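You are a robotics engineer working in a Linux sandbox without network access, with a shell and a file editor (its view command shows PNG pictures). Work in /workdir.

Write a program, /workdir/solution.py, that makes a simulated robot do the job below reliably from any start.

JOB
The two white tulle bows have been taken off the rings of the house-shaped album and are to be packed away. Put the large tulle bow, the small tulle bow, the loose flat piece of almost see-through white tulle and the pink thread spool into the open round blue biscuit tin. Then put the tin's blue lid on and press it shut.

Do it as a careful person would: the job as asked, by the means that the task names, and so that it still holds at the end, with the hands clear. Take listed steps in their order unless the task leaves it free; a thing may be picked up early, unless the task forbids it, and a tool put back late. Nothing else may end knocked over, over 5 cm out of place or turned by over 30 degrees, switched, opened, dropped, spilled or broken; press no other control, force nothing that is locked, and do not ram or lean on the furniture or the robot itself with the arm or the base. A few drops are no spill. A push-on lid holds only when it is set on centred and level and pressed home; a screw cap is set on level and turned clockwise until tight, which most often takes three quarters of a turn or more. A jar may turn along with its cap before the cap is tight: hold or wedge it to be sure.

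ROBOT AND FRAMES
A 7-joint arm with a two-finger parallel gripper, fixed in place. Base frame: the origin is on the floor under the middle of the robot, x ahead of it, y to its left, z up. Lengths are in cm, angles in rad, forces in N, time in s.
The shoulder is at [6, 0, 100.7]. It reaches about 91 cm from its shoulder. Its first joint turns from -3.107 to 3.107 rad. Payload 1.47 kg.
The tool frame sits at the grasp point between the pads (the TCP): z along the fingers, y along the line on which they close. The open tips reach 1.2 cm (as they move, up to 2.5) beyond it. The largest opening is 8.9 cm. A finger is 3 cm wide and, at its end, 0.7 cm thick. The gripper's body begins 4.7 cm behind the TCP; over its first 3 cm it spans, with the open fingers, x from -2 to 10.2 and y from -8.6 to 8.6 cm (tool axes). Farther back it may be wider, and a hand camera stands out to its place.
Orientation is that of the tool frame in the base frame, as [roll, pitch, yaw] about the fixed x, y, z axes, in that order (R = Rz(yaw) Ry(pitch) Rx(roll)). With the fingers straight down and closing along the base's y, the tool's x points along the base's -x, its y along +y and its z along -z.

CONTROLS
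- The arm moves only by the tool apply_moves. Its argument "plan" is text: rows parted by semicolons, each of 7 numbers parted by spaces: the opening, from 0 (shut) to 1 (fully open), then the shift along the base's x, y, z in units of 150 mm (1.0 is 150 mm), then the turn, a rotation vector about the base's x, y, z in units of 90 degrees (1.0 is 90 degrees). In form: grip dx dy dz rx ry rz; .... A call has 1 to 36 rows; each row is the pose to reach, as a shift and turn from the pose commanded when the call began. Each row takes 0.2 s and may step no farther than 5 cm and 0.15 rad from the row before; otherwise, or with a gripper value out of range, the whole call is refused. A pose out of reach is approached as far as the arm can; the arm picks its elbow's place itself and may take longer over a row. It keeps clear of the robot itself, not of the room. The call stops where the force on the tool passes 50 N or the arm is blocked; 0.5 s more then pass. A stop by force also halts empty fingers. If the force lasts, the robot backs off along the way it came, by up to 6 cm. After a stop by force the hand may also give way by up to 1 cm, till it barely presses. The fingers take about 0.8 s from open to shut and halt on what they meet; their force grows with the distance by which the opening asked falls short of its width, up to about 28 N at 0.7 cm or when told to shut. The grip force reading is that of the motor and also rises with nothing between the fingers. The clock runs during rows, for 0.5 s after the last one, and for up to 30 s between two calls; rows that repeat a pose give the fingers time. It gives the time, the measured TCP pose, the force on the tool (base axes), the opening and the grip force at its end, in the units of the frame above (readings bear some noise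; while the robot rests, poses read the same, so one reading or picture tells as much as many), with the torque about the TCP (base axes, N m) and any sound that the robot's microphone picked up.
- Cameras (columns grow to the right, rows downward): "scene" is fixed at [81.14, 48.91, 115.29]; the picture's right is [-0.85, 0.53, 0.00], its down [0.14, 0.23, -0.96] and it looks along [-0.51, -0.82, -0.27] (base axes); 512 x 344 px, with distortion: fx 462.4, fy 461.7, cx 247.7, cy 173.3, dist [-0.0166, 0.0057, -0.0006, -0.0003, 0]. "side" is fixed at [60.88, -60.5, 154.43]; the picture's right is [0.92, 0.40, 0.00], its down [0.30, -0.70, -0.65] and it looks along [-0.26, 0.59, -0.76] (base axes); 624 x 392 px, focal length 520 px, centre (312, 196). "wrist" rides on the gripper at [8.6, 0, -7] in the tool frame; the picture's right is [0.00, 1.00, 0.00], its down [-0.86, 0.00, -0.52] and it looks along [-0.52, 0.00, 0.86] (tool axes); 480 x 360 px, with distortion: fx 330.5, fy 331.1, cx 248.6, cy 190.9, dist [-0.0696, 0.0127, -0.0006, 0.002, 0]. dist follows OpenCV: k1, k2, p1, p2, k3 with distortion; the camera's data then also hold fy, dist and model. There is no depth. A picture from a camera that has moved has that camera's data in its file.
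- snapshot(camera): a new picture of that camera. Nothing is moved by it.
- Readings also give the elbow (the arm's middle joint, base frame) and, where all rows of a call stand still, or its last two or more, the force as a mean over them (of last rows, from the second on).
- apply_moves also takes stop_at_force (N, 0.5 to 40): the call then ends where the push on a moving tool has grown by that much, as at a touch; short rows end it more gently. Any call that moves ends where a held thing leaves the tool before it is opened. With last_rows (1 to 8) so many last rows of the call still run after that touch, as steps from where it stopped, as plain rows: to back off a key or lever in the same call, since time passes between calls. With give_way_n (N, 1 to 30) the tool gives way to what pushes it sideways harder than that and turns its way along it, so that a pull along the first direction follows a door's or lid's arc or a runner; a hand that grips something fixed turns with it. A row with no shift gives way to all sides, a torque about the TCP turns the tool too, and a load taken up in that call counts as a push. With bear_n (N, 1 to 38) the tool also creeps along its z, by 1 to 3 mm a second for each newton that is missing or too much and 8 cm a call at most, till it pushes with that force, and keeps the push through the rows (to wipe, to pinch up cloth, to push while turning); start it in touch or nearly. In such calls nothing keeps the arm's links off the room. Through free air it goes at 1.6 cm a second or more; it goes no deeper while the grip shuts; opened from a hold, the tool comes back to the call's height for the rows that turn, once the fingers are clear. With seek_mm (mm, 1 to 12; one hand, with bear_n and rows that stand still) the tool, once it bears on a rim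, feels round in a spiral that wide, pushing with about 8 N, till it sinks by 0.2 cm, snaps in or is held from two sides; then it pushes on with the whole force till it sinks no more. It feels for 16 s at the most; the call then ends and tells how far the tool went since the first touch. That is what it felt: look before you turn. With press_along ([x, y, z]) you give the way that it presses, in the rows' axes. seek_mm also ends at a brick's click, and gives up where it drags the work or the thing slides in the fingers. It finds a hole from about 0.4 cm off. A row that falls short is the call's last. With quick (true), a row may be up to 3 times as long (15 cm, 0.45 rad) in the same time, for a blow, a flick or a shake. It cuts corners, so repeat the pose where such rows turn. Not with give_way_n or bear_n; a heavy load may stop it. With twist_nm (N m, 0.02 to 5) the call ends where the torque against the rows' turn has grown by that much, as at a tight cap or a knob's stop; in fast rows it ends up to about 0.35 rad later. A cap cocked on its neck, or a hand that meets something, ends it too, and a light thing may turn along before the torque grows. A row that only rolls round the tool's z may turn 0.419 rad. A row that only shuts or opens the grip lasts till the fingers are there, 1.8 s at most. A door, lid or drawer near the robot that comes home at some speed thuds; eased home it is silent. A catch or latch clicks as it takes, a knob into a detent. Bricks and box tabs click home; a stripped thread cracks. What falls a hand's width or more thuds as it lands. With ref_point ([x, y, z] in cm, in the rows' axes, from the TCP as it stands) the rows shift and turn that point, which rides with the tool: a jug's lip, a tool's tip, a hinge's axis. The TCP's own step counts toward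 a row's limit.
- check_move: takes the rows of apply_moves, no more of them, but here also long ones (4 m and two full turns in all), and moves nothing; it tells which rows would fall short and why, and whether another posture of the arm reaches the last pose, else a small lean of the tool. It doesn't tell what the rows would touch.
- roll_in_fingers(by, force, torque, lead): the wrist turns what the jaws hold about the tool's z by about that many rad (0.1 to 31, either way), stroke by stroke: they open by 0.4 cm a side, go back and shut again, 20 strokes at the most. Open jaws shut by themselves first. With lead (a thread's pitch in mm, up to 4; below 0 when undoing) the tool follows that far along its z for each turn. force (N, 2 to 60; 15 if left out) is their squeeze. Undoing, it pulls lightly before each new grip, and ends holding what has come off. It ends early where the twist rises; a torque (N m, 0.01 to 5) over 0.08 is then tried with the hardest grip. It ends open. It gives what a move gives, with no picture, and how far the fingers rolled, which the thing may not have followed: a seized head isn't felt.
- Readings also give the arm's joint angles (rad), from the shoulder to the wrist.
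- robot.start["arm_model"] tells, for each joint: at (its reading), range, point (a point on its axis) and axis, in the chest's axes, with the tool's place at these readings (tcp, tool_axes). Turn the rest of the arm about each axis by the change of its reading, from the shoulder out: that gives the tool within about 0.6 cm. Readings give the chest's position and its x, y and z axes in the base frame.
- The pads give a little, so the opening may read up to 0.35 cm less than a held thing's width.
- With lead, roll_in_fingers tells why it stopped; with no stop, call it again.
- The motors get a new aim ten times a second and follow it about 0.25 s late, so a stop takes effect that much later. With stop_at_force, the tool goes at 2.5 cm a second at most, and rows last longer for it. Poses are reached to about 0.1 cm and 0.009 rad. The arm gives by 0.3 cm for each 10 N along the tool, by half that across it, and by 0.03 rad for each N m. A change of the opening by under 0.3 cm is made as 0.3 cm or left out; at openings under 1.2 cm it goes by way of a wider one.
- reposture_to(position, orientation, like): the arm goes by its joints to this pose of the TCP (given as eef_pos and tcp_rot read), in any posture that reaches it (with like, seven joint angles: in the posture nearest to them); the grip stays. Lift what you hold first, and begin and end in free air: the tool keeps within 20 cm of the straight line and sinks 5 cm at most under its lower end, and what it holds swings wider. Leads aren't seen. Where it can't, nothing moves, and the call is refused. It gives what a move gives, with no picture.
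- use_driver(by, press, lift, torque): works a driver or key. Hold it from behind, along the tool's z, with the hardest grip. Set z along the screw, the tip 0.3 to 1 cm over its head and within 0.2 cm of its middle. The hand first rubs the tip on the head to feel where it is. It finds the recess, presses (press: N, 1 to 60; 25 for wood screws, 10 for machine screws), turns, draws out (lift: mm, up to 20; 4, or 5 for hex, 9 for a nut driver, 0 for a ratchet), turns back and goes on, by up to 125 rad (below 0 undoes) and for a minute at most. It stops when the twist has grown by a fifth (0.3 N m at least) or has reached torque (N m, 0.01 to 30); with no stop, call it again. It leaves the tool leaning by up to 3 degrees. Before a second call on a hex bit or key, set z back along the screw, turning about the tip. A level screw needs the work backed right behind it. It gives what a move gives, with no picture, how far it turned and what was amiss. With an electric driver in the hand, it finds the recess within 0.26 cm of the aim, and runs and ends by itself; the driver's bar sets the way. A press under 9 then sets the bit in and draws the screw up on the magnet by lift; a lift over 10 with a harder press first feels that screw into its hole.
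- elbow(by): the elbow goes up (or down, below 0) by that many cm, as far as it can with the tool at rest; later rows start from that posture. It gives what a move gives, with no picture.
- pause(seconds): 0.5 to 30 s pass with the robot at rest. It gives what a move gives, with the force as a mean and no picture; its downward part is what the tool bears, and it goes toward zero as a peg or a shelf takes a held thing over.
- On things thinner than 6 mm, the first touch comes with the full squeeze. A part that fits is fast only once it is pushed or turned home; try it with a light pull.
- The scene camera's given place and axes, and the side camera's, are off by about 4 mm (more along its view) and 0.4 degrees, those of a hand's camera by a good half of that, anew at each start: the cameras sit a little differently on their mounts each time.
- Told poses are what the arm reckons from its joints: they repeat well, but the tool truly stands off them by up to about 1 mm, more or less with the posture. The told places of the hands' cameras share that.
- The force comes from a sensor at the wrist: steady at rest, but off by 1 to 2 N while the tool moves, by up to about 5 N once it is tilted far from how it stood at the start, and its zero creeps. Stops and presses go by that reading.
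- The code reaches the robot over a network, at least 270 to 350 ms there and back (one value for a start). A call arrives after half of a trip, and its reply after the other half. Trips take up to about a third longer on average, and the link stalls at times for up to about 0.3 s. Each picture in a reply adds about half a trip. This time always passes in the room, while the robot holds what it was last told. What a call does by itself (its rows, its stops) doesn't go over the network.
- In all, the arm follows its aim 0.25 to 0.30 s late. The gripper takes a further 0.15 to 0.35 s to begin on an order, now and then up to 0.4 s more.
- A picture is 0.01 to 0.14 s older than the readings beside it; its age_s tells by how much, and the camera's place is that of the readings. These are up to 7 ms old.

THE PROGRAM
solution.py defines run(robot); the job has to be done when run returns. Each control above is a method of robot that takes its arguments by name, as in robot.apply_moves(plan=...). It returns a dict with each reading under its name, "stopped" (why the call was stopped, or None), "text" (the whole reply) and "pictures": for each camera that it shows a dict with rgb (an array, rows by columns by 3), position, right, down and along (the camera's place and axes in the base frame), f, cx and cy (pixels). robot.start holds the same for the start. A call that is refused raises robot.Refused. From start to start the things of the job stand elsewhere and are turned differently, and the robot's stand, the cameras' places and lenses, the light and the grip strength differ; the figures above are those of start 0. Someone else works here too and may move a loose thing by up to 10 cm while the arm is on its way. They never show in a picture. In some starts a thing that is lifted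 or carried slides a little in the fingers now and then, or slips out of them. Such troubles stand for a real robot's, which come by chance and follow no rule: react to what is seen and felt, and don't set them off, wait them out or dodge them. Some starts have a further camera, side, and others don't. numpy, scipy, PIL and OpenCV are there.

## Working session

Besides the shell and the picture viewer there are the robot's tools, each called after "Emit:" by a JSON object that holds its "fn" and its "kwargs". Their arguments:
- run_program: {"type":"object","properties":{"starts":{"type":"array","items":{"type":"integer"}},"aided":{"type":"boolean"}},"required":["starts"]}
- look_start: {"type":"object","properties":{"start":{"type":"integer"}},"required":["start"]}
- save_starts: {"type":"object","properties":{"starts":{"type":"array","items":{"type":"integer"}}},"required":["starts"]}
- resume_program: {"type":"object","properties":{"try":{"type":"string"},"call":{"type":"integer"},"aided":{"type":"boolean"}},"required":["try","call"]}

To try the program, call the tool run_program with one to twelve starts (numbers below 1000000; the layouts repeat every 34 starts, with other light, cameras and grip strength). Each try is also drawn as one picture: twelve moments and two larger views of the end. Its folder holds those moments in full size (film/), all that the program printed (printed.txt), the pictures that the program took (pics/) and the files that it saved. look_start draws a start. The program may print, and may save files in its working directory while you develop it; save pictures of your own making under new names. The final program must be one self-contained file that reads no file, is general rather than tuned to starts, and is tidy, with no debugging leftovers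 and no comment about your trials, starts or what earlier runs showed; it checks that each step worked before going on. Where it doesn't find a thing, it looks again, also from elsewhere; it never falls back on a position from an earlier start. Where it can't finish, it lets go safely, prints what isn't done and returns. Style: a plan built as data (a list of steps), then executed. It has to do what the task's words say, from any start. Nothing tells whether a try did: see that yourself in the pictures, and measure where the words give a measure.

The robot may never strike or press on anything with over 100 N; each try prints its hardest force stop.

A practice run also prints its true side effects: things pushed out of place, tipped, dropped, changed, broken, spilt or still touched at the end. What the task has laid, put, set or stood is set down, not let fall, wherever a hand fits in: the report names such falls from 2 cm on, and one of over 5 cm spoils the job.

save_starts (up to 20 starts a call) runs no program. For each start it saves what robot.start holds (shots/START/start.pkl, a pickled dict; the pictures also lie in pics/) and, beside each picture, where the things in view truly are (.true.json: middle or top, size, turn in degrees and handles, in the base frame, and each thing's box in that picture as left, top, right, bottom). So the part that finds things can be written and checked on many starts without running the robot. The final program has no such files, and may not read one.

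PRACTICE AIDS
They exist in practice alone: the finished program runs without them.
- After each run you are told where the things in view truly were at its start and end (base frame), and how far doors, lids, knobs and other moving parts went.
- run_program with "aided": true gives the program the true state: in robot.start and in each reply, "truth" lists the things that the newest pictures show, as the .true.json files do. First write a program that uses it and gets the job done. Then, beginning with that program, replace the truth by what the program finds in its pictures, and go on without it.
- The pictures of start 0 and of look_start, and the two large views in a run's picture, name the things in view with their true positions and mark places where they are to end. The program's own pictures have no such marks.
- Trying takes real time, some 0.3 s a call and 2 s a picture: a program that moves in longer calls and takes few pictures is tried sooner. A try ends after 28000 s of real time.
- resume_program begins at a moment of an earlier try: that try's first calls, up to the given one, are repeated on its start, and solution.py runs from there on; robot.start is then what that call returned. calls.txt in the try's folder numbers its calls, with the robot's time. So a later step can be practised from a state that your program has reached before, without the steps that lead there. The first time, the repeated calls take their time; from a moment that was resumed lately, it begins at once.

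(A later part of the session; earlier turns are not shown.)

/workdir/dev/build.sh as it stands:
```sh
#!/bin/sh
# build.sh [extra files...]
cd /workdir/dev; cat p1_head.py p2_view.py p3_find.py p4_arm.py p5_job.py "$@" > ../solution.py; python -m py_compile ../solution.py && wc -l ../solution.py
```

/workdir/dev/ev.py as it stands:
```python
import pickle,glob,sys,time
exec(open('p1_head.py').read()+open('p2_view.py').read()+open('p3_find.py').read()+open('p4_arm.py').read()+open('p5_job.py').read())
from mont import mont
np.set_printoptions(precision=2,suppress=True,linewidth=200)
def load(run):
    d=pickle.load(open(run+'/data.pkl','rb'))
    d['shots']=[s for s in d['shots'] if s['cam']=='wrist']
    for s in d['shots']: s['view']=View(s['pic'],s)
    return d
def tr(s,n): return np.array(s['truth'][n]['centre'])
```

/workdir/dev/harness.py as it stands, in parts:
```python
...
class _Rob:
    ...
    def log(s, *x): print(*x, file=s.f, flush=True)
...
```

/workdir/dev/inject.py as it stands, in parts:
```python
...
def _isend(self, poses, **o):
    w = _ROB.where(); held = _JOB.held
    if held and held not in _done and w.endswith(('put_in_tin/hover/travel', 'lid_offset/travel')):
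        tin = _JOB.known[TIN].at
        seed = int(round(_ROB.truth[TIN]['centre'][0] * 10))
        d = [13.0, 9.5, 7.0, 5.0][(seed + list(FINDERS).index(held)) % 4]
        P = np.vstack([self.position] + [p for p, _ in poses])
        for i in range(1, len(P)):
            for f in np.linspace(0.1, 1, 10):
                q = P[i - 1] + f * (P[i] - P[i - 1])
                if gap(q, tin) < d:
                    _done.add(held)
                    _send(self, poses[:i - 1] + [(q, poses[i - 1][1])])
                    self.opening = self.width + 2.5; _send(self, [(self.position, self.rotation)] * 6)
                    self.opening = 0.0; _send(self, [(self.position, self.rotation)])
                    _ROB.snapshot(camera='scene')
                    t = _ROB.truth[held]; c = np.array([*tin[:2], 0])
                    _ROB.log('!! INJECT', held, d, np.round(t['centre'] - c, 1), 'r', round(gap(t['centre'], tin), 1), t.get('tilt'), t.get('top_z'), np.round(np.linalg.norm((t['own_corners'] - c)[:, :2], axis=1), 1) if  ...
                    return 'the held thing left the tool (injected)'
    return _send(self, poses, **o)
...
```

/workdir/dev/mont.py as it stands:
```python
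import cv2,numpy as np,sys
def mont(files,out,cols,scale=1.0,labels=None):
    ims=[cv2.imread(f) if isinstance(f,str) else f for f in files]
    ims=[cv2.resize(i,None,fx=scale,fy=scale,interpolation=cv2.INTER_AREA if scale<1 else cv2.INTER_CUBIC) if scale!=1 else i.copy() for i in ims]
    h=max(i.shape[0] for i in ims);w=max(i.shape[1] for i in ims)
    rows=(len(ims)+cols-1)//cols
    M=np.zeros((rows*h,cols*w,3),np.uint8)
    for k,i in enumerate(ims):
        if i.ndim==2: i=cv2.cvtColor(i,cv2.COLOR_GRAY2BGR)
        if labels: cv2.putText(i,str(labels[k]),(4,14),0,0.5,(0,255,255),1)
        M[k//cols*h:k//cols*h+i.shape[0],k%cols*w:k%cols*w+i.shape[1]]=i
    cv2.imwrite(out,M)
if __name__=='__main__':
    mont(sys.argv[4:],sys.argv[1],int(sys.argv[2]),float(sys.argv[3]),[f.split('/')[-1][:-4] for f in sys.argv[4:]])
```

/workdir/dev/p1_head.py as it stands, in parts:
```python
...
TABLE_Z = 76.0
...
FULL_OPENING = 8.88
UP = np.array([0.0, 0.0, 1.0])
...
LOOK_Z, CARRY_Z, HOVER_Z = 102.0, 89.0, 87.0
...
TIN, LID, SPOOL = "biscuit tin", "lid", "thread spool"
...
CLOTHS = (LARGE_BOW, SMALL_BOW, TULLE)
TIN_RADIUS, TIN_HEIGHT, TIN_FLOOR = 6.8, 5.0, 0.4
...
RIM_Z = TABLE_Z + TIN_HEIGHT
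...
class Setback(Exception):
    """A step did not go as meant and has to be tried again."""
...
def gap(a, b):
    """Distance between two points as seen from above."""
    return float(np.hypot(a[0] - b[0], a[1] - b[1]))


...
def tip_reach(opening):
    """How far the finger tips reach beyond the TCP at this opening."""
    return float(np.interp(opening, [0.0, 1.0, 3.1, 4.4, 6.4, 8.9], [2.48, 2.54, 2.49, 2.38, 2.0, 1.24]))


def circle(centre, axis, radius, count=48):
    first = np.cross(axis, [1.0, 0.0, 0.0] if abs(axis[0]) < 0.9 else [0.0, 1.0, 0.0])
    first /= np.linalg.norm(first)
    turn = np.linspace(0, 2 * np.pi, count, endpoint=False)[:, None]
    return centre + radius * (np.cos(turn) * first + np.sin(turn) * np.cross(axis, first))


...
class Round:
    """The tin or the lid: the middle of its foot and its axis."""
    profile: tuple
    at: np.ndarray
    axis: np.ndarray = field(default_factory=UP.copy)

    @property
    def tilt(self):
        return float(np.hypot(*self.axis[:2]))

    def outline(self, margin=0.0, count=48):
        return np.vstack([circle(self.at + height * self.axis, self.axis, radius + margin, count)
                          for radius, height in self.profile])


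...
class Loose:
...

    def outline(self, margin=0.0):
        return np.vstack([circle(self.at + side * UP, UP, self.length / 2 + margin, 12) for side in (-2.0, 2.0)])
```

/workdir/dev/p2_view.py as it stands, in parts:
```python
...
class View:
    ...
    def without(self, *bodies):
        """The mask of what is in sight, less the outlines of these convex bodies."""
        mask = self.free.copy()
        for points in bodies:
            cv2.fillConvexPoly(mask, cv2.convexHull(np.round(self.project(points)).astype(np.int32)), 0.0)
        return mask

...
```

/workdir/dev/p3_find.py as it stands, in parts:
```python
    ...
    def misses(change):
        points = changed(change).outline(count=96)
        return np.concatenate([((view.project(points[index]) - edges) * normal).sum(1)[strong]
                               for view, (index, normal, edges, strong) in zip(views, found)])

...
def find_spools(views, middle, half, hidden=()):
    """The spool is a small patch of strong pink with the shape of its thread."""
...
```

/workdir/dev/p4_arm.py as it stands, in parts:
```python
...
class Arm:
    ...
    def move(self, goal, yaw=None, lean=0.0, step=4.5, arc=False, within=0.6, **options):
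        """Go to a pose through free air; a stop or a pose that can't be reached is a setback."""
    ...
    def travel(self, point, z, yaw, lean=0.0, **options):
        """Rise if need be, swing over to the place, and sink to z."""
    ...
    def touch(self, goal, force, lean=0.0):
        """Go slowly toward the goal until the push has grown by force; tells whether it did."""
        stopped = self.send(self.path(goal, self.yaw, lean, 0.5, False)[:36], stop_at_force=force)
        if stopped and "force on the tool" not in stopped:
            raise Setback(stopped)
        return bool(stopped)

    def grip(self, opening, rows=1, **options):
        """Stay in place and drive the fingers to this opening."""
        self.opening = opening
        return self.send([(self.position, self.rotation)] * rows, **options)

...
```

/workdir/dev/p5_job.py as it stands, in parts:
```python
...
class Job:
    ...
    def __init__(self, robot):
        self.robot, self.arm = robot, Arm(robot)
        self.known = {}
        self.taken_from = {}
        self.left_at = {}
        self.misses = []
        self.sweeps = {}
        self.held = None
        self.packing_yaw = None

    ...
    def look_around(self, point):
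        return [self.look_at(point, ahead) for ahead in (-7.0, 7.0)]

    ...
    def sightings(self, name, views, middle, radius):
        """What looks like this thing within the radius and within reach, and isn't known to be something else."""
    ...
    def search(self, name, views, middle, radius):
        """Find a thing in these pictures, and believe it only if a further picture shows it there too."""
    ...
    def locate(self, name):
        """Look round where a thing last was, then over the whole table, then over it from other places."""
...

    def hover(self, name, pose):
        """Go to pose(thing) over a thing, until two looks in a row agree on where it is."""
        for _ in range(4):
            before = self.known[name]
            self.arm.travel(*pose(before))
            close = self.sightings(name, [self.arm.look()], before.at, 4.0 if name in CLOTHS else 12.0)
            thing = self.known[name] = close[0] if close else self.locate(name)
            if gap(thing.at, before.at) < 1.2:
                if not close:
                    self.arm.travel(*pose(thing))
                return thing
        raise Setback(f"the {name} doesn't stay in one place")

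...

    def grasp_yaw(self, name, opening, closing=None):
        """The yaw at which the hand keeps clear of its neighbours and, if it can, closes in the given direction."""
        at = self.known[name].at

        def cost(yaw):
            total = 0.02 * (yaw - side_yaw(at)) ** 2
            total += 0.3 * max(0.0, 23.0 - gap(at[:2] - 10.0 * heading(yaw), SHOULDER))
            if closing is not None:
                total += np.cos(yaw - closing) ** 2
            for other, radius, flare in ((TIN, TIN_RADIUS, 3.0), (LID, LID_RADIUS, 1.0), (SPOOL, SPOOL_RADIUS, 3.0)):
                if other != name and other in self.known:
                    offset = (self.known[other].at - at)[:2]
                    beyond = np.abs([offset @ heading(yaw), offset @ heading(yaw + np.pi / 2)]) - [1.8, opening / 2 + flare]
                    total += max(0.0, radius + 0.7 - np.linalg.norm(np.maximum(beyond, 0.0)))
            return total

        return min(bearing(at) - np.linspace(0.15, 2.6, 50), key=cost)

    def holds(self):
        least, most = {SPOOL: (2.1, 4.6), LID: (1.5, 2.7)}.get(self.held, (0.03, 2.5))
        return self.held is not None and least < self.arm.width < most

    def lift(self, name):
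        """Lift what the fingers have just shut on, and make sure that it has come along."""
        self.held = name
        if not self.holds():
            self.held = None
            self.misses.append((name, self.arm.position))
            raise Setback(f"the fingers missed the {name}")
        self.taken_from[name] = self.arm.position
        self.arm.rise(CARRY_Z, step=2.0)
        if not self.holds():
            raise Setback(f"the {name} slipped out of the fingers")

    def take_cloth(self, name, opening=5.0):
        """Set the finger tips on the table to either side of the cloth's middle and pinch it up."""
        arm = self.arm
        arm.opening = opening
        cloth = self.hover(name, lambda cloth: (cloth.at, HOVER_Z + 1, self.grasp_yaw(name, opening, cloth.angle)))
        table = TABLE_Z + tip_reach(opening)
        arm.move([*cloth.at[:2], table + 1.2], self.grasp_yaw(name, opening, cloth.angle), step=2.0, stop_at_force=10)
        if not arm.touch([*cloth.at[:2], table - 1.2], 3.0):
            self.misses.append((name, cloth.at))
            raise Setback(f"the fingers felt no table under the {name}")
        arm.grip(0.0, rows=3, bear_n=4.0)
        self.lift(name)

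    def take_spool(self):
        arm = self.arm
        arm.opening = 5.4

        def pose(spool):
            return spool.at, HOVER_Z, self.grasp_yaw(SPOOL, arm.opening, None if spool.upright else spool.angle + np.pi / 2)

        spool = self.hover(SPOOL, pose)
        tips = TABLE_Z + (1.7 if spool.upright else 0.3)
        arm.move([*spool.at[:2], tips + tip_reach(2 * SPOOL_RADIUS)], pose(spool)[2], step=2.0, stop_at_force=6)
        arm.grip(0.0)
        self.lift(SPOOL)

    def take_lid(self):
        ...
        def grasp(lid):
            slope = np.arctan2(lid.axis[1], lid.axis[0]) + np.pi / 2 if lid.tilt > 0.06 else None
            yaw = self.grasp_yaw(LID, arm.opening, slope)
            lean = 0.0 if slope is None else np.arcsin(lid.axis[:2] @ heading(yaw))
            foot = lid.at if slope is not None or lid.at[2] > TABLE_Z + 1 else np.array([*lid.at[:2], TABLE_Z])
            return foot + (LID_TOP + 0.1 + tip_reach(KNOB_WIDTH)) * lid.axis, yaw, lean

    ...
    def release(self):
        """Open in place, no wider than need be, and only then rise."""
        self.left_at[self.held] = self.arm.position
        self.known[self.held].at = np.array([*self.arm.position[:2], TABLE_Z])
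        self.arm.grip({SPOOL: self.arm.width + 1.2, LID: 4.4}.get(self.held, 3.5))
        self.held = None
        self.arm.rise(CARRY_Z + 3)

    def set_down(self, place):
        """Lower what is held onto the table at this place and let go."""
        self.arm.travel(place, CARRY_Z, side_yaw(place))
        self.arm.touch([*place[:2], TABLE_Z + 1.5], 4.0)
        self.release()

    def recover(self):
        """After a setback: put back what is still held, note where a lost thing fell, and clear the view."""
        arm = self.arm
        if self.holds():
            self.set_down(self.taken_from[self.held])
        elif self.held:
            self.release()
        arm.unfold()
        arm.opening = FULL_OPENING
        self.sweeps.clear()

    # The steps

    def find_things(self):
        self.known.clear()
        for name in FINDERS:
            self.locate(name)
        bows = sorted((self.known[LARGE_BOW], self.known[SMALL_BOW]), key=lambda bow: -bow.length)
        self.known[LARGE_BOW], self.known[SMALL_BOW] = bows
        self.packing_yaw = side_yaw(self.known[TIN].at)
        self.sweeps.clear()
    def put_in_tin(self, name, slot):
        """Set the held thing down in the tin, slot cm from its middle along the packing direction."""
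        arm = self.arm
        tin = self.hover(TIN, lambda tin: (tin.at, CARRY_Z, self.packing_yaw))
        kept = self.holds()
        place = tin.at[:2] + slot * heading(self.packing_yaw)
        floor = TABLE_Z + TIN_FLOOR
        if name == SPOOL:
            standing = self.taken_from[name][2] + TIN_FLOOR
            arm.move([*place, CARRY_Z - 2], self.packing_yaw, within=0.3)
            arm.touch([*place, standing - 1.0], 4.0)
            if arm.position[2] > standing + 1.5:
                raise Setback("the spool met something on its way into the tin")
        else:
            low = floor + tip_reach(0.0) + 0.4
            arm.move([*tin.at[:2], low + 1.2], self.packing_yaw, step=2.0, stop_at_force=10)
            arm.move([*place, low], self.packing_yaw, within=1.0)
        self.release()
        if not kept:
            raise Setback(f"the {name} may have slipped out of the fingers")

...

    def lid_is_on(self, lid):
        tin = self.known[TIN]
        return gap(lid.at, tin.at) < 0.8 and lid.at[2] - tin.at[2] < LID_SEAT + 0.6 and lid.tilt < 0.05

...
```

Emit:
{"fn": "run_program", "kwargs": {"starts": [54,62,35,64], "aided": true}}

```text
start 54: the program ran to its end; ended at 450 s after 251 calls; force stops 0; side effects: shelf spool a was dropped, not set down; thread spool was let fall 9 cm into its place; picture: runs/012_start54/film.png
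truly, at the start (base frame, cm): tulle piece middle [40.4, -0.3, 76.3], its own corners [[35.8, 5.1, 76.0], [36.6, -5.6, 76.0], [44.8, -5.6, 76.0], [44.0, 5.1, 76.0]], 100% lying open; biscuit tin middle [37.3, 14.6, 78.5], turned 113.0 degrees; thread spool middle [37.3, 51.3, 78.1], turned -150.0 degrees; large tulle bow middle [51.4, 12.0, 77.2], its own corners [[53.1, 6.4, 77.7], [49.1, 12.9, 76.4], [54.1, 15.5, 77.3], [52.6, 17.7, 78.1]], 49% lying open; small tulle bow middle [56.0, 28.8, 76.7], its own corners [[57.9, 30.8, 79.1], [58.2, 28.7, 78.8], [57.6, 26.4, 78.4], [57.3, 32.0, 78.7]], 35% lying open; lid middle [40.0, 38.0, 77.7], turned -90.0 degrees; card tag middle [70.8, 18.0, 76.1], turned -92.0 degrees; card tag middle [71.3, 25.6, 76.1], turned -86.0 degrees; card tag middle [71.2, 10.5, 76.1], turned -87.0 degrees; window frame middle [50.4, 55.5, 76.1], turned -93.0 degrees
truly, at the end (base frame, cm): tulle piece middle [38.6, 3.9, 76.7], its own corners [[43.0, 8.5, 76.2], [34.4, 7.6, 76.0], [34.3, -0.4, 77.5], [42.4, 0.2, 76.0]], 84% lying open; biscuit tin middle [37.3, 14.6, 78.5], turned 113.0 degrees; thread spool middle [35.8, 14.4, 77.8], turned -66.0 degrees; large tulle bow middle [39.6, 12.7, 77.0], its own corners [[37.1, 8.1, 76.6], [40.8, 14.7, 76.4], [41.9, 11.1, 78.4], [42.1, 11.6, 80.0]], 40% lying open; small tulle bow middle [33.6, 17.5, 77.5], its own corners [[36.8, 18.1, 76.8], [36.3, 19.2, 77.4], [36.6, 18.1, 77.4], [35.8, 15.6, 76.6]], 23% lying open; lid middle [37.3, 14.6, 81.3], turned -64.0 degrees; large tulle bow knot middle [60.3, -18.0, 95.4], turned to 0.0 degrees (shut 0.0, open 188.0); card tag middle [70.8, 18.0, 76.1], turned -92.0 degrees; card tag middle [71.2, 10.5, 76.1], turned -87.0 degrees; card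 tag middle [71.3, 25.6, 76.1], turned -86.0 degrees; card tag middle [61.6, -17.6, 82.5], turned -100.0 degrees; album cover middle [57.9, -22.0, 86.0], turned to 24.8 degrees (shut 0.0, open 255.0)
truly, parts that move: large tulle bow knot turns from 0 (shut) to 188 (open) degrees: 0 at the start, 0 to 0 on the way, 0 at the end; album cover turns from 0 (shut) to 255 (open) degrees: 24.8 at the start, 24.8 to 24.8 on the way, 24.8 at the end; striped album page turns from 0 (shut) to 255 (open) degrees: 9.2 at the start, 9.2 to 9.2 on the way, 9.2 at the end; flowered album page turns from 0 (shut) to 255 (open) degrees: 9.6 at the start, 9.6 to 9.6 on the way, 9.6 at the end; dotted album page turns from 0 (shut) to 255 (open) degrees: 2.8 at the start, 2.8 to 2.8 on the way, 2.8 at the end; punch lever turns from 0 (shut) to 32 (open) degrees: -0 at the start, -0 to -0 on the way, -0 at the end
Setback (put the large tulle bow into the tin): the held thing left the tool (injected)
Setback (put the small tulle bow into the tin): the held thing left the tool (injected)
Setback (put the tulle piece into the tin): the held thing left the tool (injected)
Setback (put the thread spool into the tin): the held thing left the tool (injected)
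Setback (put the lid on): the held thing left the tool (injected)
Setback (put the lid on): the lid doesn't sit square in the fingers
Done: both bows, the tulle and the spool are in the tin, and its lid is pressed shut.

start 62: the program ran to its end; ended at 561 s after 312 calls; force stops 0; side effects: none; picture: runs/012_start62/film.png
truly, at the start (base frame, cm): tulle piece middle [40.4, 4.7, 76.3], its own corners [[35.8, 10.1, 76.0], [36.6, -0.6, 76.0], [44.8, -0.6, 76.0], [44.0, 10.1, 76.0]], 100% lying open; biscuit tin middle [41.6, 22.8, 78.5], turned -172.0 degrees; thread spool middle [31.5, 11.4, 78.1], turned 126.0 degrees; large tulle bow middle [51.4, 17.0, 77.2], its own corners [[53.1, 11.4, 77.7], [49.1, 17.9, 76.4], [54.1, 20.5, 77.3], [52.6, 22.7, 78.1]], 49% lying open; small tulle bow middle [56.0, 33.8, 76.7], its own corners [[57.9, 35.8, 79.1], [58.2, 33.7, 78.8], [57.6, 31.4, 78.4], [57.3, 37.0, 78.7]], 35% lying open; large tulle bow knot middle [60.3, -13.0, 95.4], turned to 0.0 degrees (shut 0.0, open 188.0); small tulle bow knot middle [58.8, -21.6, 95.4], turned to 0.0 degrees (shut 0.0, open 188.0); album cover middle [57.9, -17.0, 86.0], turned to 24.8 degrees (shut 0.0, open 255.0); card tag middle [61.6, -12.6, 82.5], turned -100.0 degrees; striped album page middle [61.0, -17.0, 84.7], turned to 9.2 degrees (shut 0.0, open 255.0); flowered album page middle [61.5, -17.5, 85.0], turned to 9.6 degrees (shut 0.0, open 255.0); dotted album page middle [63.3, -17.7, 85.0], turned to 2.8 degrees (shut 0.0, open 255.0); mini album middle [63.1, -17.8, 86.6], turned -90.0 degrees
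truly, at the end (base frame, cm): tulle piece middle [41.1, 22.8, 77.8], its own corners [[38.3, 28.2, 76.4], [37.5, 21.5, 80.4], [44.0, 18.0, 80.1], [43.6, 25.0, 79.7]], 71% lying open; biscuit tin middle [41.7, 22.8, 78.5], turned -171.0 degrees; thread spool middle [39.9, 25.6, 77.8], turned -158.0 degrees; large tulle bow middle [49.0, 13.7, 77.0], its own corners [[44.2, 16.7, 76.0], [48.4, 11.8, 77.1], [53.3, 13.5, 76.8], [53.0, 10.7, 78.6]], 51% lying open; small tulle bow middle [46.3, 24.1, 77.3], its own corners [[47.6, 20.4, 76.8], [46.7, 20.9, 77.4], [45.8, 22.0, 78.1], [43.2, 24.0, 76.4]], 23% lying open; lid middle [41.7, 22.8, 81.3], turned -54.0 degrees; card tag middle [70.8, 23.0, 76.1], turned -92.0 degrees; card tag middle [71.2, 15.5, 76.1], turned -87.0 degrees; card tag middle [71.3, 30.6, 76.1], turned -86.0 degrees; large tulle bow knot middle [60.3, -13.0, 95.4], turned to 0.0 degrees (shut 0.0, open 188.0); desk lamp head middle [82.8, 25.7, 114.1], turned to 0.0 degrees (shut 0.0, open 50.0)
truly, parts that move: large tulle bow knot turns from 0 (shut) to 188 (open) degrees: 0 at the start, 0 to 0 on the way, 0 at the end; small tulle bow knot turns from 0 (shut) to 188 (open) degrees: 0 at the start, 0 to 0 on the way, 0 at the end; album cover turns from 0 (shut) to 255 (open) degrees: 24.8 at the start, 24.8 to 24.8 on the way, 24.8 at the end; striped album page turns from 0 (shut) to 255 (open) degrees: 9.2 at the start, 9.2 to 9.2 on the way, 9.2 at the end; flowered album page turns from 0 (shut) to 255 (open) degrees: 9.6 at the start, 9.6 to 9.6 on the way, 9.6 at the end; dotted album page turns from 0 (shut) to 255 (open) degrees: 2.8 at the start, 2.8 to 2.8 on the way, 2.8 at the end; striped photo flap turns from 0 (shut) to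 165 (open) degrees: 0 at the start, 0 to 0 on the way, 0 at the end; desk lamp head turns from 0 (shut) to 50 (open) degrees: 0 at the start, 0 to 0 on the way, 0 at the end
Setback (put the large tulle bow into the tin): the held thing left the tool (injected)
Setback (put the small tulle bow into the tin): the held thing left the tool (injected)
Setback (put the tulle piece into the tin): the held thing left the tool (injected)
Setback (put the tulle piece into the tin): the tulle piece is not to be seen
Setback (put the thread spool into the tin): the held thing left the tool (injected)
Setback (put the lid on): the held thing left the tool (injected)
Done: both bows, the tulle and the spool are in the tin, and its lid is pressed shut.

start 35: the program ran to its end; ended at 525 s after 318 calls; force stops 0; side effects: shelf spool a is still touched; picture: runs/012_start35/film.png
truly, at the start (base frame, cm): tulle piece middle [40.4, -0.3, 76.3], its own corners [[35.8, 5.1, 76.0], [36.6, -5.6, 76.0], [44.8, -5.6, 76.0], [44.0, 5.1, 76.0]], 100% lying open; biscuit tin middle [25.4, 13.7, 78.5], turned 21.0 degrees; thread spool middle [23.3, 32.3, 78.1], turned -77.0 degrees; large tulle bow middle [51.4, 12.0, 77.2], its own corners [[53.1, 6.4, 77.7], [49.1, 12.9, 76.4], [54.1, 15.5, 77.3], [52.6, 17.7, 78.1]], 49% lying open; small tulle bow middle [56.0, 28.8, 76.7], its own corners [[57.9, 30.8, 79.1], [58.2, 28.7, 78.8], [57.6, 26.4, 78.4], [57.3, 32.0, 78.7]], 35% lying open; large tulle bow knot middle [60.3, -18.0, 95.4], turned to 0.0 degrees (shut 0.0, open 188.0); album cover middle [57.9, -22.0, 86.0], turned to 24.8 degrees (shut 0.0, open 255.0); flowered album page middle [61.5, -22.5, 85.0], turned to 9.6 degrees (shut 0.0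, open 255.0); dotted album page middle [63.3, -22.7, 85.0], turned to 2.8 degrees (shut 0.0, open 255.0); mini album middle [63.1, -22.8, 86.6], turned -90.0 degrees
truly, at the end (base frame, cm): tulle piece middle [32.2, 8.8, 79.3], its own corners [[33.0, 14.9, 82.2], [27.0, 8.3, 81.8], [29.8, 3.6, 76.0], [36.9, 11.2, 76.0]], 71% lying open; biscuit tin middle [25.4, 13.7, 78.5], turned 21.0 degrees; thread spool middle [12.1, 15.6, 75.4], turned -42.0 degrees; large tulle bow middle [27.2, 11.6, 77.8], its own corners [[23.1, 8.5, 78.2], [26.6, 13.4, 78.2], [30.5, 12.4, 76.5], [31.6, 13.5, 77.3]], 44% lying open; small tulle bow middle [35.8, 16.4, 78.8], its own corners [[37.2, 17.3, 76.0], [37.8, 16.4, 76.4], [36.3, 15.9, 76.0], [35.0, 19.4, 77.6]], 21% lying open; lid middle [40.0, 38.0, 77.7], turned -90.0 degrees; desk lamp head middle [82.8, 20.7, 114.1], turned to 0.0 degrees (shut 0.0, open 50.0)
truly, parts that move: large tulle bow knot turns from 0 (shut) to 188 (open) degrees: 0 at the start, 0 to 0 on the way, 0 at the end; album cover turns from 0 (shut) to 255 (open) degrees: 24.8 at the start, 24.8 to 24.8 on the way, 24.8 at the end; flowered album page turns from 0 (shut) to 255 (open) degrees: 9.6 at the start, 9.6 to 9.6 on the way, 9.6 at the end; dotted album page turns from 0 (shut) to 255 (open) degrees: 2.8 at the start, 2.8 to 2.8 on the way, 2.8 at the end; desk lamp head turns from 0 (shut) to 50 (open) degrees: 0 at the start, 0 to 0 on the way, 0 at the end; striped album page turns from 0 (shut) to 255 (open) degrees: 9.2 at the start, 9.2 to 9.2 on the way, 9.2 at the end; small tulle bow knot turns from 0 (shut) to 188 (open) degrees: 0 at the start, 0 to 0 on the way, 0 at the end
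Setback (put the large tulle bow into the tin): the held thing left the tool (injected)
Setback (put the small tulle bow into the tin): the held thing left the tool (injected)
Setback (put the tulle piece into the tin): the held thing left the tool (injected)
Setback (put the thread spool into the tin): the held thing left the tool (injected)
Setback (put the thread spool into the tin): the fingers missed the thread spool
Setback (put the thread spool into the tin): stopped in row 2: the held thing left the tool; the commanded pose is now the measured one
Setback (put the thread spool into the tin): the fingers missed the thread spool
Setback (put the thread spool into the tin): the thread spool is not to be seen
Setback (put the thread spool into the tin): the thread spool is not to be seen
Not done: put the thread spool into the tin; put the lid on; press the lid shut; take the hand clear.

start 64: the program ran to its end; ended at 812 s after 494 calls; force stops 0; side effects: shelf spool a on the floor; picture: runs/012_start64/film.png
truly, at the start (base frame, cm): tulle piece middle [45.4, 4.7, 76.3], its own corners [[40.8, 10.1, 76.0], [41.6, -0.6, 76.0], [49.8, -0.6, 76.0], [49.0, 10.1, 76.0]], 100% lying open; biscuit tin middle [41.1, 19.8, 78.5], turned -66.0 degrees; thread spool middle [28.6, 37.5, 78.1], turned 12.0 degrees; large tulle bow middle [56.4, 17.0, 77.2], its own corners [[58.1, 11.4, 77.7], [54.1, 17.9, 76.4], [59.1, 20.5, 77.3], [57.6, 22.7, 78.1]], 49% lying open; small tulle bow middle [61.0, 33.9, 76.7], its own corners [[62.9, 35.8, 79.1], [63.2, 33.7, 78.8], [62.6, 31.4, 78.4], [62.3, 37.0, 78.7]], 35% lying open; lid middle [45.0, 43.0, 77.7], turned -90.0 degrees
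truly, at the end (base frame, cm): tulle piece middle [40.9, 22.0, 78.5], its own corners [[34.8, 21.3, 77.1], [42.8, 17.0, 80.2], [45.4, 24.6, 81.4], [38.7, 25.8, 79.0]], 68% lying open; biscuit tin middle [41.1, 19.8, 78.5], turned -65.0 degrees; thread spool middle [-35.1, 90.1, 1.4], turned -132.0 degrees; large tulle bow middle [41.2, 20.1, 76.7], its own corners [[38.1, 16.9, 79.0], [41.8, 22.8, 76.6], [44.1, 17.8, 77.2], [46.2, 20.8, 77.8]], 58% lying open; small tulle bow middle [45.8, 21.5, 79.7], its own corners [[45.9, 19.1, 82.8], [44.7, 19.5, 81.9], [44.2, 19.3, 80.5], [46.5, 19.5, 77.2]], 19% lying open; large tulle bow knot middle [65.3, -13.0, 95.4], turned to 0.0 degrees (shut 0.0, open 188.0); small tulle bow knot middle [63.8, -21.6, 95.4], turned to 0.0 degrees (shut 0.0, open 188.0); album cover middle [62.9, -17.0, 86.0], turned to 24.8 degrees (shut 0.0, open 255.0); lid middle [45.0, 43.0, 77.7], turned -90.0 degrees
truly, parts that move: large tulle bow knot turns from 0 (shut) to 188 (open) degrees: 0 at the start, 0 to 0 on the way, 0 at the end; small tulle bow knot turns from 0 (shut) to 188 (open) degrees: 0 at the start, 0 to 0 on the way, 0 at the end; album cover turns from 0 (shut) to 255 (open) degrees: 24.8 at the start, 24.8 to 24.8 on the way, 24.8 at the end; striped album page turns from 0 (shut) to 255 (open) degrees: 9.2 at the start, 9.2 to 9.2 on the way, 9.2 at the end; flowered album page turns from 0 (shut) to 255 (open) degrees: 9.6 at the start, 9.6 to 9.6 on the way, 9.6 at the end; dotted album page turns from 0 (shut) to 255 (open) degrees: 2.8 at the start, 2.8 to 2.8 on the way, 2.8 at the end; desk lamp head turns from 0 (shut) to 50 (open) degrees: 0 at the start, 0 to 0 on the way, 0 at the end; punch lever turns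 from 0 (shut) to 32 (open) degrees: -0 at the start, -0 to -0 on the way, -0 at the end
Setback (put the large tulle bow into the tin): the held thing left the tool (injected)
Setback (put the small tulle bow into the tin): the held thing left the tool (injected)
Setback (put the tulle piece into the tin): the held thing left the tool (injected)
Setback (put the tulle piece into the tin): the tulle piece is not to be seen
Setback (put the thread spool into the tin): the held thing left the tool (injected)
Setback (put the thread spool into the tin): the fingers missed the thread spool
Setback (put the thread spool into the tin): the thread spool is not to be seen
Setback (put the thread spool into the tin): the thread spool is not to be seen
Setback (put the thread spool into the tin): the thread spool is not to be seen
Setback (put the thread spool into the tin): the thread spool is not to be seen
Not done: put the thread spool into the tin; put the lid on; press the lid shut; take the hand clear.
```

```bash
cd /workdir/dev; for r in ../runs/012_*; do echo $r; grep "INJECT" $r/log.txt | cut -c11-; done; cat > t.py <<'E'
from ev import *
import re
ims=[];labs=[]
for run,name,picks in (('54','tulle piece',(0,1)),('62','large',(0,1)),('62','tulle piece',(0,1)),('35','small',(0,1)),('35','tulle piece',(0,1)),('64','small',(0,1))):
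    L=open('../runs/012_start%s/log.txt'%run).read().split('\n')
    i=[k for k,l in enumerate(L) if l.startswith('!! INJECT '+name)][0]
    ids=[int(l.split()[-1]) for l in L[i:] if 'SNAP' in l]
    S=pickle.load(open('../runs/012_start%s/data.pkl'%run,'rb'))['shots']
    for p in picks: ims.append(np.ascontiguousarray(S[ids[p]]['pic']['rgb'][...,::-1])); labs.append('%s %s %d'%(run,name,ids[p]))
mont(ims,'m.png',4,0.75,labs)
E
python t.py
```

```text
../runs/012_start35
large tulle bow 9.5 [ 9.6  1.6 77.8] r 9.8 None 79.2 [11.3  8.  11.8 12.1]
small tulle bow 7.0 [ 9.2  3.7 78.8] r 9.9 None 80.5 [12.1 12.5 11.2 10.4]
tulle piece 5.0 [ 6.9 -4.9 79.3] r 8.5 None 82.9 [ 7.8  5.7 11.1 11.9]
thread spool 13.0 [-12.7   0.8  75.4] r 12.7 90 None 
../runs/012_start54
large tulle bow 13.0 [11.1 -0.8 78.2] r 11.1 None 79.5 [15.9  9.6 11.4 10.4]
small tulle bow 9.5 [ 8.4  3.8 77. ] r 9.2 None 80.2 [10.1  9.2 10.2 12. ]
tulle piece 7.0 [  1.3 -10.6  76.7] r 10.7 None 78.4 [ 8.3  7.5 15.2 15.2]
thread spool 5.0 [-1.6 -0.1 77.8] r 1.6 90 None 
lid 7.0 [ 4.5  6.3 80.8] r 7.7 28 None 
../runs/012_start62
large tulle bow 5.0 [ 5.3 -3.  81.9] r 6.0 None 83.4 [7.8 4.3 9.5 8.2]
small tulle bow 13.0 [12.5  7.  78.5] r 14.3 None 81.6 [16.8 15.3 14.3 15.4]
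tulle piece 9.5 [  0.5 -11.8  76.8] r 11.8 None 78.8 [ 7.7 15.3 17.3  9.9]
thread spool 7.0 [-6.8 -7.8 77.4] r 10.4 90 None 
lid 9.5 [ 1.6  9.2 80.5] r 9.3 25 None 
../runs/012_start64
large tulle bow 7.0 [10.3 -2.5 78.9] r 10.6 None 82.5 [ 9.7  9.5 11.1  8.9]
small tulle bow 5.0 [ 4.3  2.9 78.6] r 5.2 None 81.6 [6.8 5.3 4.  3.8]
tulle piece 13.0 [  6.8 -13.1  76.7] r 14.8 None 78.7 [ 9.  16.6 20.9 14.5]
thread spool 9.5 [-9.4 12.2 77.4] r 15.4 90 None 
```

View /workdir/dev/m.png

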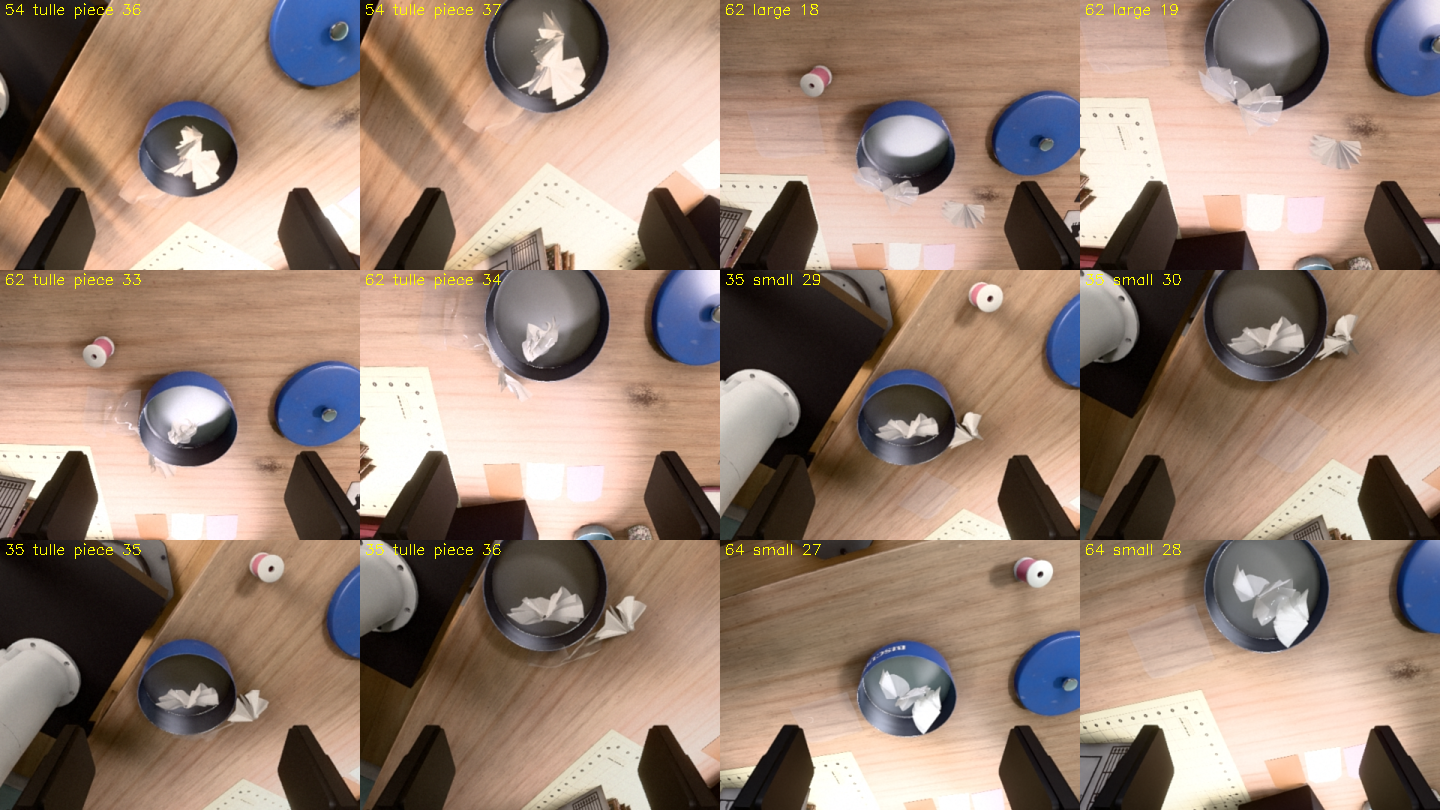

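```bash
cd /workdir/dev; cat > t.py <<'E'
from ev import *
def pink_in(view,tin):
    mouth=view.free-view.without(circle(tin+TIN_HEIGHT*UP,UP,TIN_RADIUS-0.3))
    p=cv2.morphologyEx(view.pink&(mouth>0),cv2.MORPH_OPEN,np.ones((2,2),np.uint8))
    return p.sum()*(np.linalg.norm(tin-view.position)/view.focal[0])**2
Y=[];N=[]
for run in sorted(glob.glob('../runs/009*')+glob.glob('../runs/01*')):
    S=load(run)['shots']
    for k in range(len(S)-1):
        a,b=S[k],S[k+1]
        if a['tag']==b['tag']=='pack/is_packed/look_around/look_at' and S[k-1]['tag']!=a['tag']:
            tin=np.array([*tr(b,TIN)[:2],76.]); v=[round(float(pink_in(s['view'],tin)),2) for s in (a,b)]
            (Y if gap(tr(b,SPOOL),tin)<6.5 else N).append((round(sum(v),2),run[8:],k,v))
print(len(Y),sorted(Y)[:6]); print(len(N),sorted(N)[-5:])
E
python t.py
```

```text
27 [(0.0, '012_start64', 73, [0.0, 0.0]), (0.0, '012_start64', 102, [0.0, 0.0]), (1.23, '010_start7', 30, [0.94, 0.29]), (1.33, '011_start55', 31, [1.33, 0.0]), (1.47, '010_start12', 31, [1.29, 0.18]), (1.69, '011_start36', 30, [1.65, 0.04])]
111 [(1.21, '009_start22', 18, [0.83, 0.38]), (1.37, '009_start22', 65, [1.19, 0.18]), (1.57, '012_start62', 67, [0.87, 0.7]), (1.97, '012_start62', 70, [1.97, 0.0]), (2.94, '012_start62', 30, [2.28, 0.66])]
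```

```bash
cd /workdir/dev; cat > t.py <<'E'
from ev import *
Y=[];N=[]
for run in sorted(glob.glob('../runs/009*')+glob.glob('../runs/01*')):
    S=load(run)['shots']
    for k in range(len(S)-1):
        a,b=S[k],S[k+1]
        if a['tag']==b['tag']=='pack/is_packed/look_around/look_at' and S[k-1]['tag']!=a['tag']:
            tin=np.array([*tr(b,TIN)[:2],76.]); R=[s for s in find_spools([a['view'],b['view']],tin,6.5) if gap(s.at,tin)<6.5]
            (Y if gap(tr(b,SPOOL),tin)<6.5 else N).append((round(float(R[0].score),2) if R else 0,run[9:].replace('_start','/'),b['truth'][SPOOL].get('tilt')))
print(len(Y),sorted(Y)); print(len(N),sorted(N)[-5:])
E
python t.py
```

```text
27 [(0, '10/12', 0), (0, '10/22', 5), (0, '10/7', 6), (0, '11/36', 2), (0, '11/55', 0), (0, '11/58', 2), (0, '11/62', 2), (0, '11/64', 3), (0, '12/64', 90), (0, '12/64', 90), (0.4, '09/26', 0), (0.44, '10/18', 1), (0.48, '11/34', 1), (0.48, '11/35', 0), (0.49, '11/66', 0), (0.5, '10/14', 0), (0.52, '11/54', 2), (0.54, '10/16', 3), (0.58, '10/19', 0), (0.59, '09/33', 1), (0.6, '10/17', 1), (0.62, '09/5', 0), (0.67, '11/37', 1), (0.71, '11/57', 2), (0.76, '11/59', 0), (0.78, '12/54', 90), (0.83, '12/62', 90)]
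111 [(0, '12/64', 0), (0, '12/64', 0), (0, '12/64', 90), (0, '12/64', 90), (0, '12/64', 90)]
```

```bash
cd /workdir/dev; cp p5_job.py p5_job.bak2; python - <<'E'
s=open('p5_job.py').read()
def rep(a,b):
    global s
    assert s.count(a)==1,(s.count(a),a)
    s=s.replace(a,b)
def between(a,b,new):
    global s
    i=s.index(a); j=s.index(b,i); s=s[:i]+new+s[j:]
rep("""        self.left_at = {}
""","""        self.lost_at = {}
        self.set_in_tin = set()
""")
rep("""        self.taken_from[name] = self.arm.position
""","""        self.taken_from[name] = self.arm.position
        self.lost_at.pop(name, None)
        self.set_in_tin.discard(name)
""")
between("    def take_cloth(","    def take_spool(",'''    def pinch(self, place, yaw):
        """Set the finger tips on the table to either side of this place, and shut them."""
        arm = self.arm
        table = TABLE_Z + tip_reach(arm.opening)
        arm.move([*place[:2], table + 1.2], yaw, step=2.0, stop_at_force=10)
        if arm.touch([*place[:2], table - 1.2], 3.0):
            arm.grip(0.0, rows=3, bear_n=4.0)

    def take_cloth(self, name):
        self.arm.opening = 5.0

        def pose(cloth):
            return cloth.at, HOVER_Z + 1, self.grasp_yaw(name, cloth.at, cloth.angle)

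        place, _, yaw = pose(self.hover(name, pose))
        self.pinch(place, yaw)
        self.lift(name)

''')
rep("""    def grasp_yaw(self, name, opening, closing=None):""","""    def grasp_yaw(self, name, at, closing=None):""")
rep("""        at = self.known[name].at

        def cost""","""        opening = self.arm.opening

        def cost""")
rep("self.grasp_yaw(SPOOL, arm.opening, ","self.grasp_yaw(SPOOL, spool.at, ")
rep("self.grasp_yaw(LID, arm.opening, slope)","self.grasp_yaw(LID, lid.at, slope)")
rep("""        self.left_at[self.held] = self.arm.position
""","")
rep("""        elif self.held:
            self.release()
""","""        elif self.held:
            self.lost_at[self.held] = arm.position
            self.release()
""")
rep("""    # The steps
""",'''    # Getting back what has slipped

    def landing_places(self, name):
        """Where a lost cloth may have come down: back along its way, beside the tin's wall, clear of other things."""
        tin, lost, start = self.known[TIN].at[:2], self.lost_at[name][:2], self.taken_from[name][:2]
        others = [thing for other, thing in self.known.items() if other not in (name, TIN, *self.set_in_tin)]
        places = []
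        for share in np.linspace(0.03, 1.0, 12):
            offset = lost + share * (start - lost) - tin
            place = tin + offset * max(1.0, (TIN_RADIUS + 3.2) / np.linalg.norm(offset))
            if all(gap(place, tried) > 3.5 for tried in places):
                places.append(place)
        return [place for place in places if all(gap(place, other.at) > other.radius + 2.5 for other in others)]

    def feel_for(self, name, places):
        """A crumpled cloth is hard to see, but the fingers feel it: pinch at each place until they hold it."""
        arm = self.arm
        for place in places:
            arm.opening = 6.4
            yaw = self.grasp_yaw(name, place)
            arm.travel(place, HOVER_Z, yaw)
            self.pinch(place, yaw)
            if self.fits(name):
                self.lift(name)
                return True
        return False

    def brush_into_tin(self, place):
        """From this place beside the tin, push whatever lies across the rim into it."""
        arm, tin = self.arm, self.known[TIN].at[:2]
        arm.opening = 2.0
        z = RIM_Z + 0.5 + tip_reach(arm.opening)
        arm.travel(tin + 1.15 * (place - tin), z, self.packing_yaw, stop_at_force=8)
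        arm.move([*(tin + 0.2 * (place - tin)), z], step=1.5, stop_at_force=8)

    def fell_into_tin(self, name):
        """Tells whether a thing that slipped is in the tin. If it isn't, it may be held again afterwards."""
        lost = self.lost_at[name]
        if gap(lost, self.known[TIN].at) < 4.0 and lost[2] < CARRY_Z - 1.5:
            return True
        views, tin = self.look_round_tin(), self.known[TIN].at
        if name == SPOOL:
            return any(gap(spool.at, tin) < TIN_RADIUS - 1.0 for spool in find_spools(views, tin, TIN_RADIUS))
        places = self.landing_places(name)
        if self.search(name, self.look_around(lost), lost, 20.0) or self.feel_for(name, places):
            return False
        if gap(lost, tin) > TIN_RADIUS + 1.5 or not places:
            return False
        self.brush_into_tin(places[0])
        return not self.feel_for(name, places[:1])

    # The steps
''')
between("    def holds(self):","    def lift(",'''    def fits(self, name):
        """Tells whether the opening is what it would be with this thing between the fingers."""
        least, most = {SPOOL: (2.1, 4.6), LID: (1.5, 2.7)}.get(name, (0.03, 2.5))
        return least < self.arm.width < most

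    def holds(self):
        return self.held is not None and self.fits(self.held)

''')
rep("""        self.held = name
        if not self.holds():
            self.held = None
            self.misses.append((name, self.arm.position))
            raise Setback(f"the fingers missed the {name}")
""","""        if not self.fits(name):
            self.misses.append((name, self.arm.position))
            raise Setback(f"the fingers missed the {name}")
        self.held = name
""")
rep("""        kept = self.holds()
""","""        if not self.holds():
            raise Setback(f"the {name} slipped out of the fingers")
""")
between("""        self.release()
        if not kept:""","    def lid_is_on",'''        self.set_in_tin.add(name)
        self.release()

    def lies_outside(self, name):
        return self.search(name, self.look_round_tin(), self.known[TIN].at, 20.0) is not None

    def pack(self, name, slot):
        if name in self.lost_at and self.fell_into_tin(name):
            self.set_in_tin.add(name)
        if name in self.set_in_tin and not self.lies_outside(name):
            return
        if name == SPOOL:
            self.take_spool()
        elif not self.held:
            self.take_cloth(name)
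        self.put_in_tin(name, slot)
        if self.lies_outside(name):
            raise Setback(f"the {name} lies outside the tin")

''')
rep("""    def hover(self, name, pose):""",'''    def look_round_tin(self):
        """Pictures of the tin and its surroundings; notes where it stands now."""
        self.arm.opening = FULL_OPENING
        middle = self.known[TIN].at
        views = self.look_around(middle)
        tins = self.sightings(TIN, views, middle, 12.0)
        self.known[TIN] = tins[0] if tins else self.locate(TIN)
        return views

    def hover(self, name, pose):''')
open('p5_job.py','w').write(s)
s=open('p1_head.py').read()
rep("""    @property
    def tilt(self):""","""    @property
    def radius(self):
        return self.profile[0][0]

    @property
    def tilt(self):""")
rep("""    def outline(self, margin=0.0):
        return np.vstack([circle(self.at + side * UP, UP, self.length / 2 + margin, 12)""","""    @property
    def radius(self):
        return self.length / 2

    def outline(self, margin=0.0):
        return np.vstack([circle(self.at + side * UP, UP, self.radius + margin, 12)""")
open('p1_head.py','w').write(s)
s=open('inject.py').read()
rep("if held and held not in _done","if held in CLOTHS and held not in _done")
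rep("[13.0, 9.5, 7.0, 5.0]","[13.0, 9.5, 7.0, 5.0]")
open('inject.py','w').write(s)
E
./build.sh harness.py inject.py
```

```text
1149 ../solution.py
```

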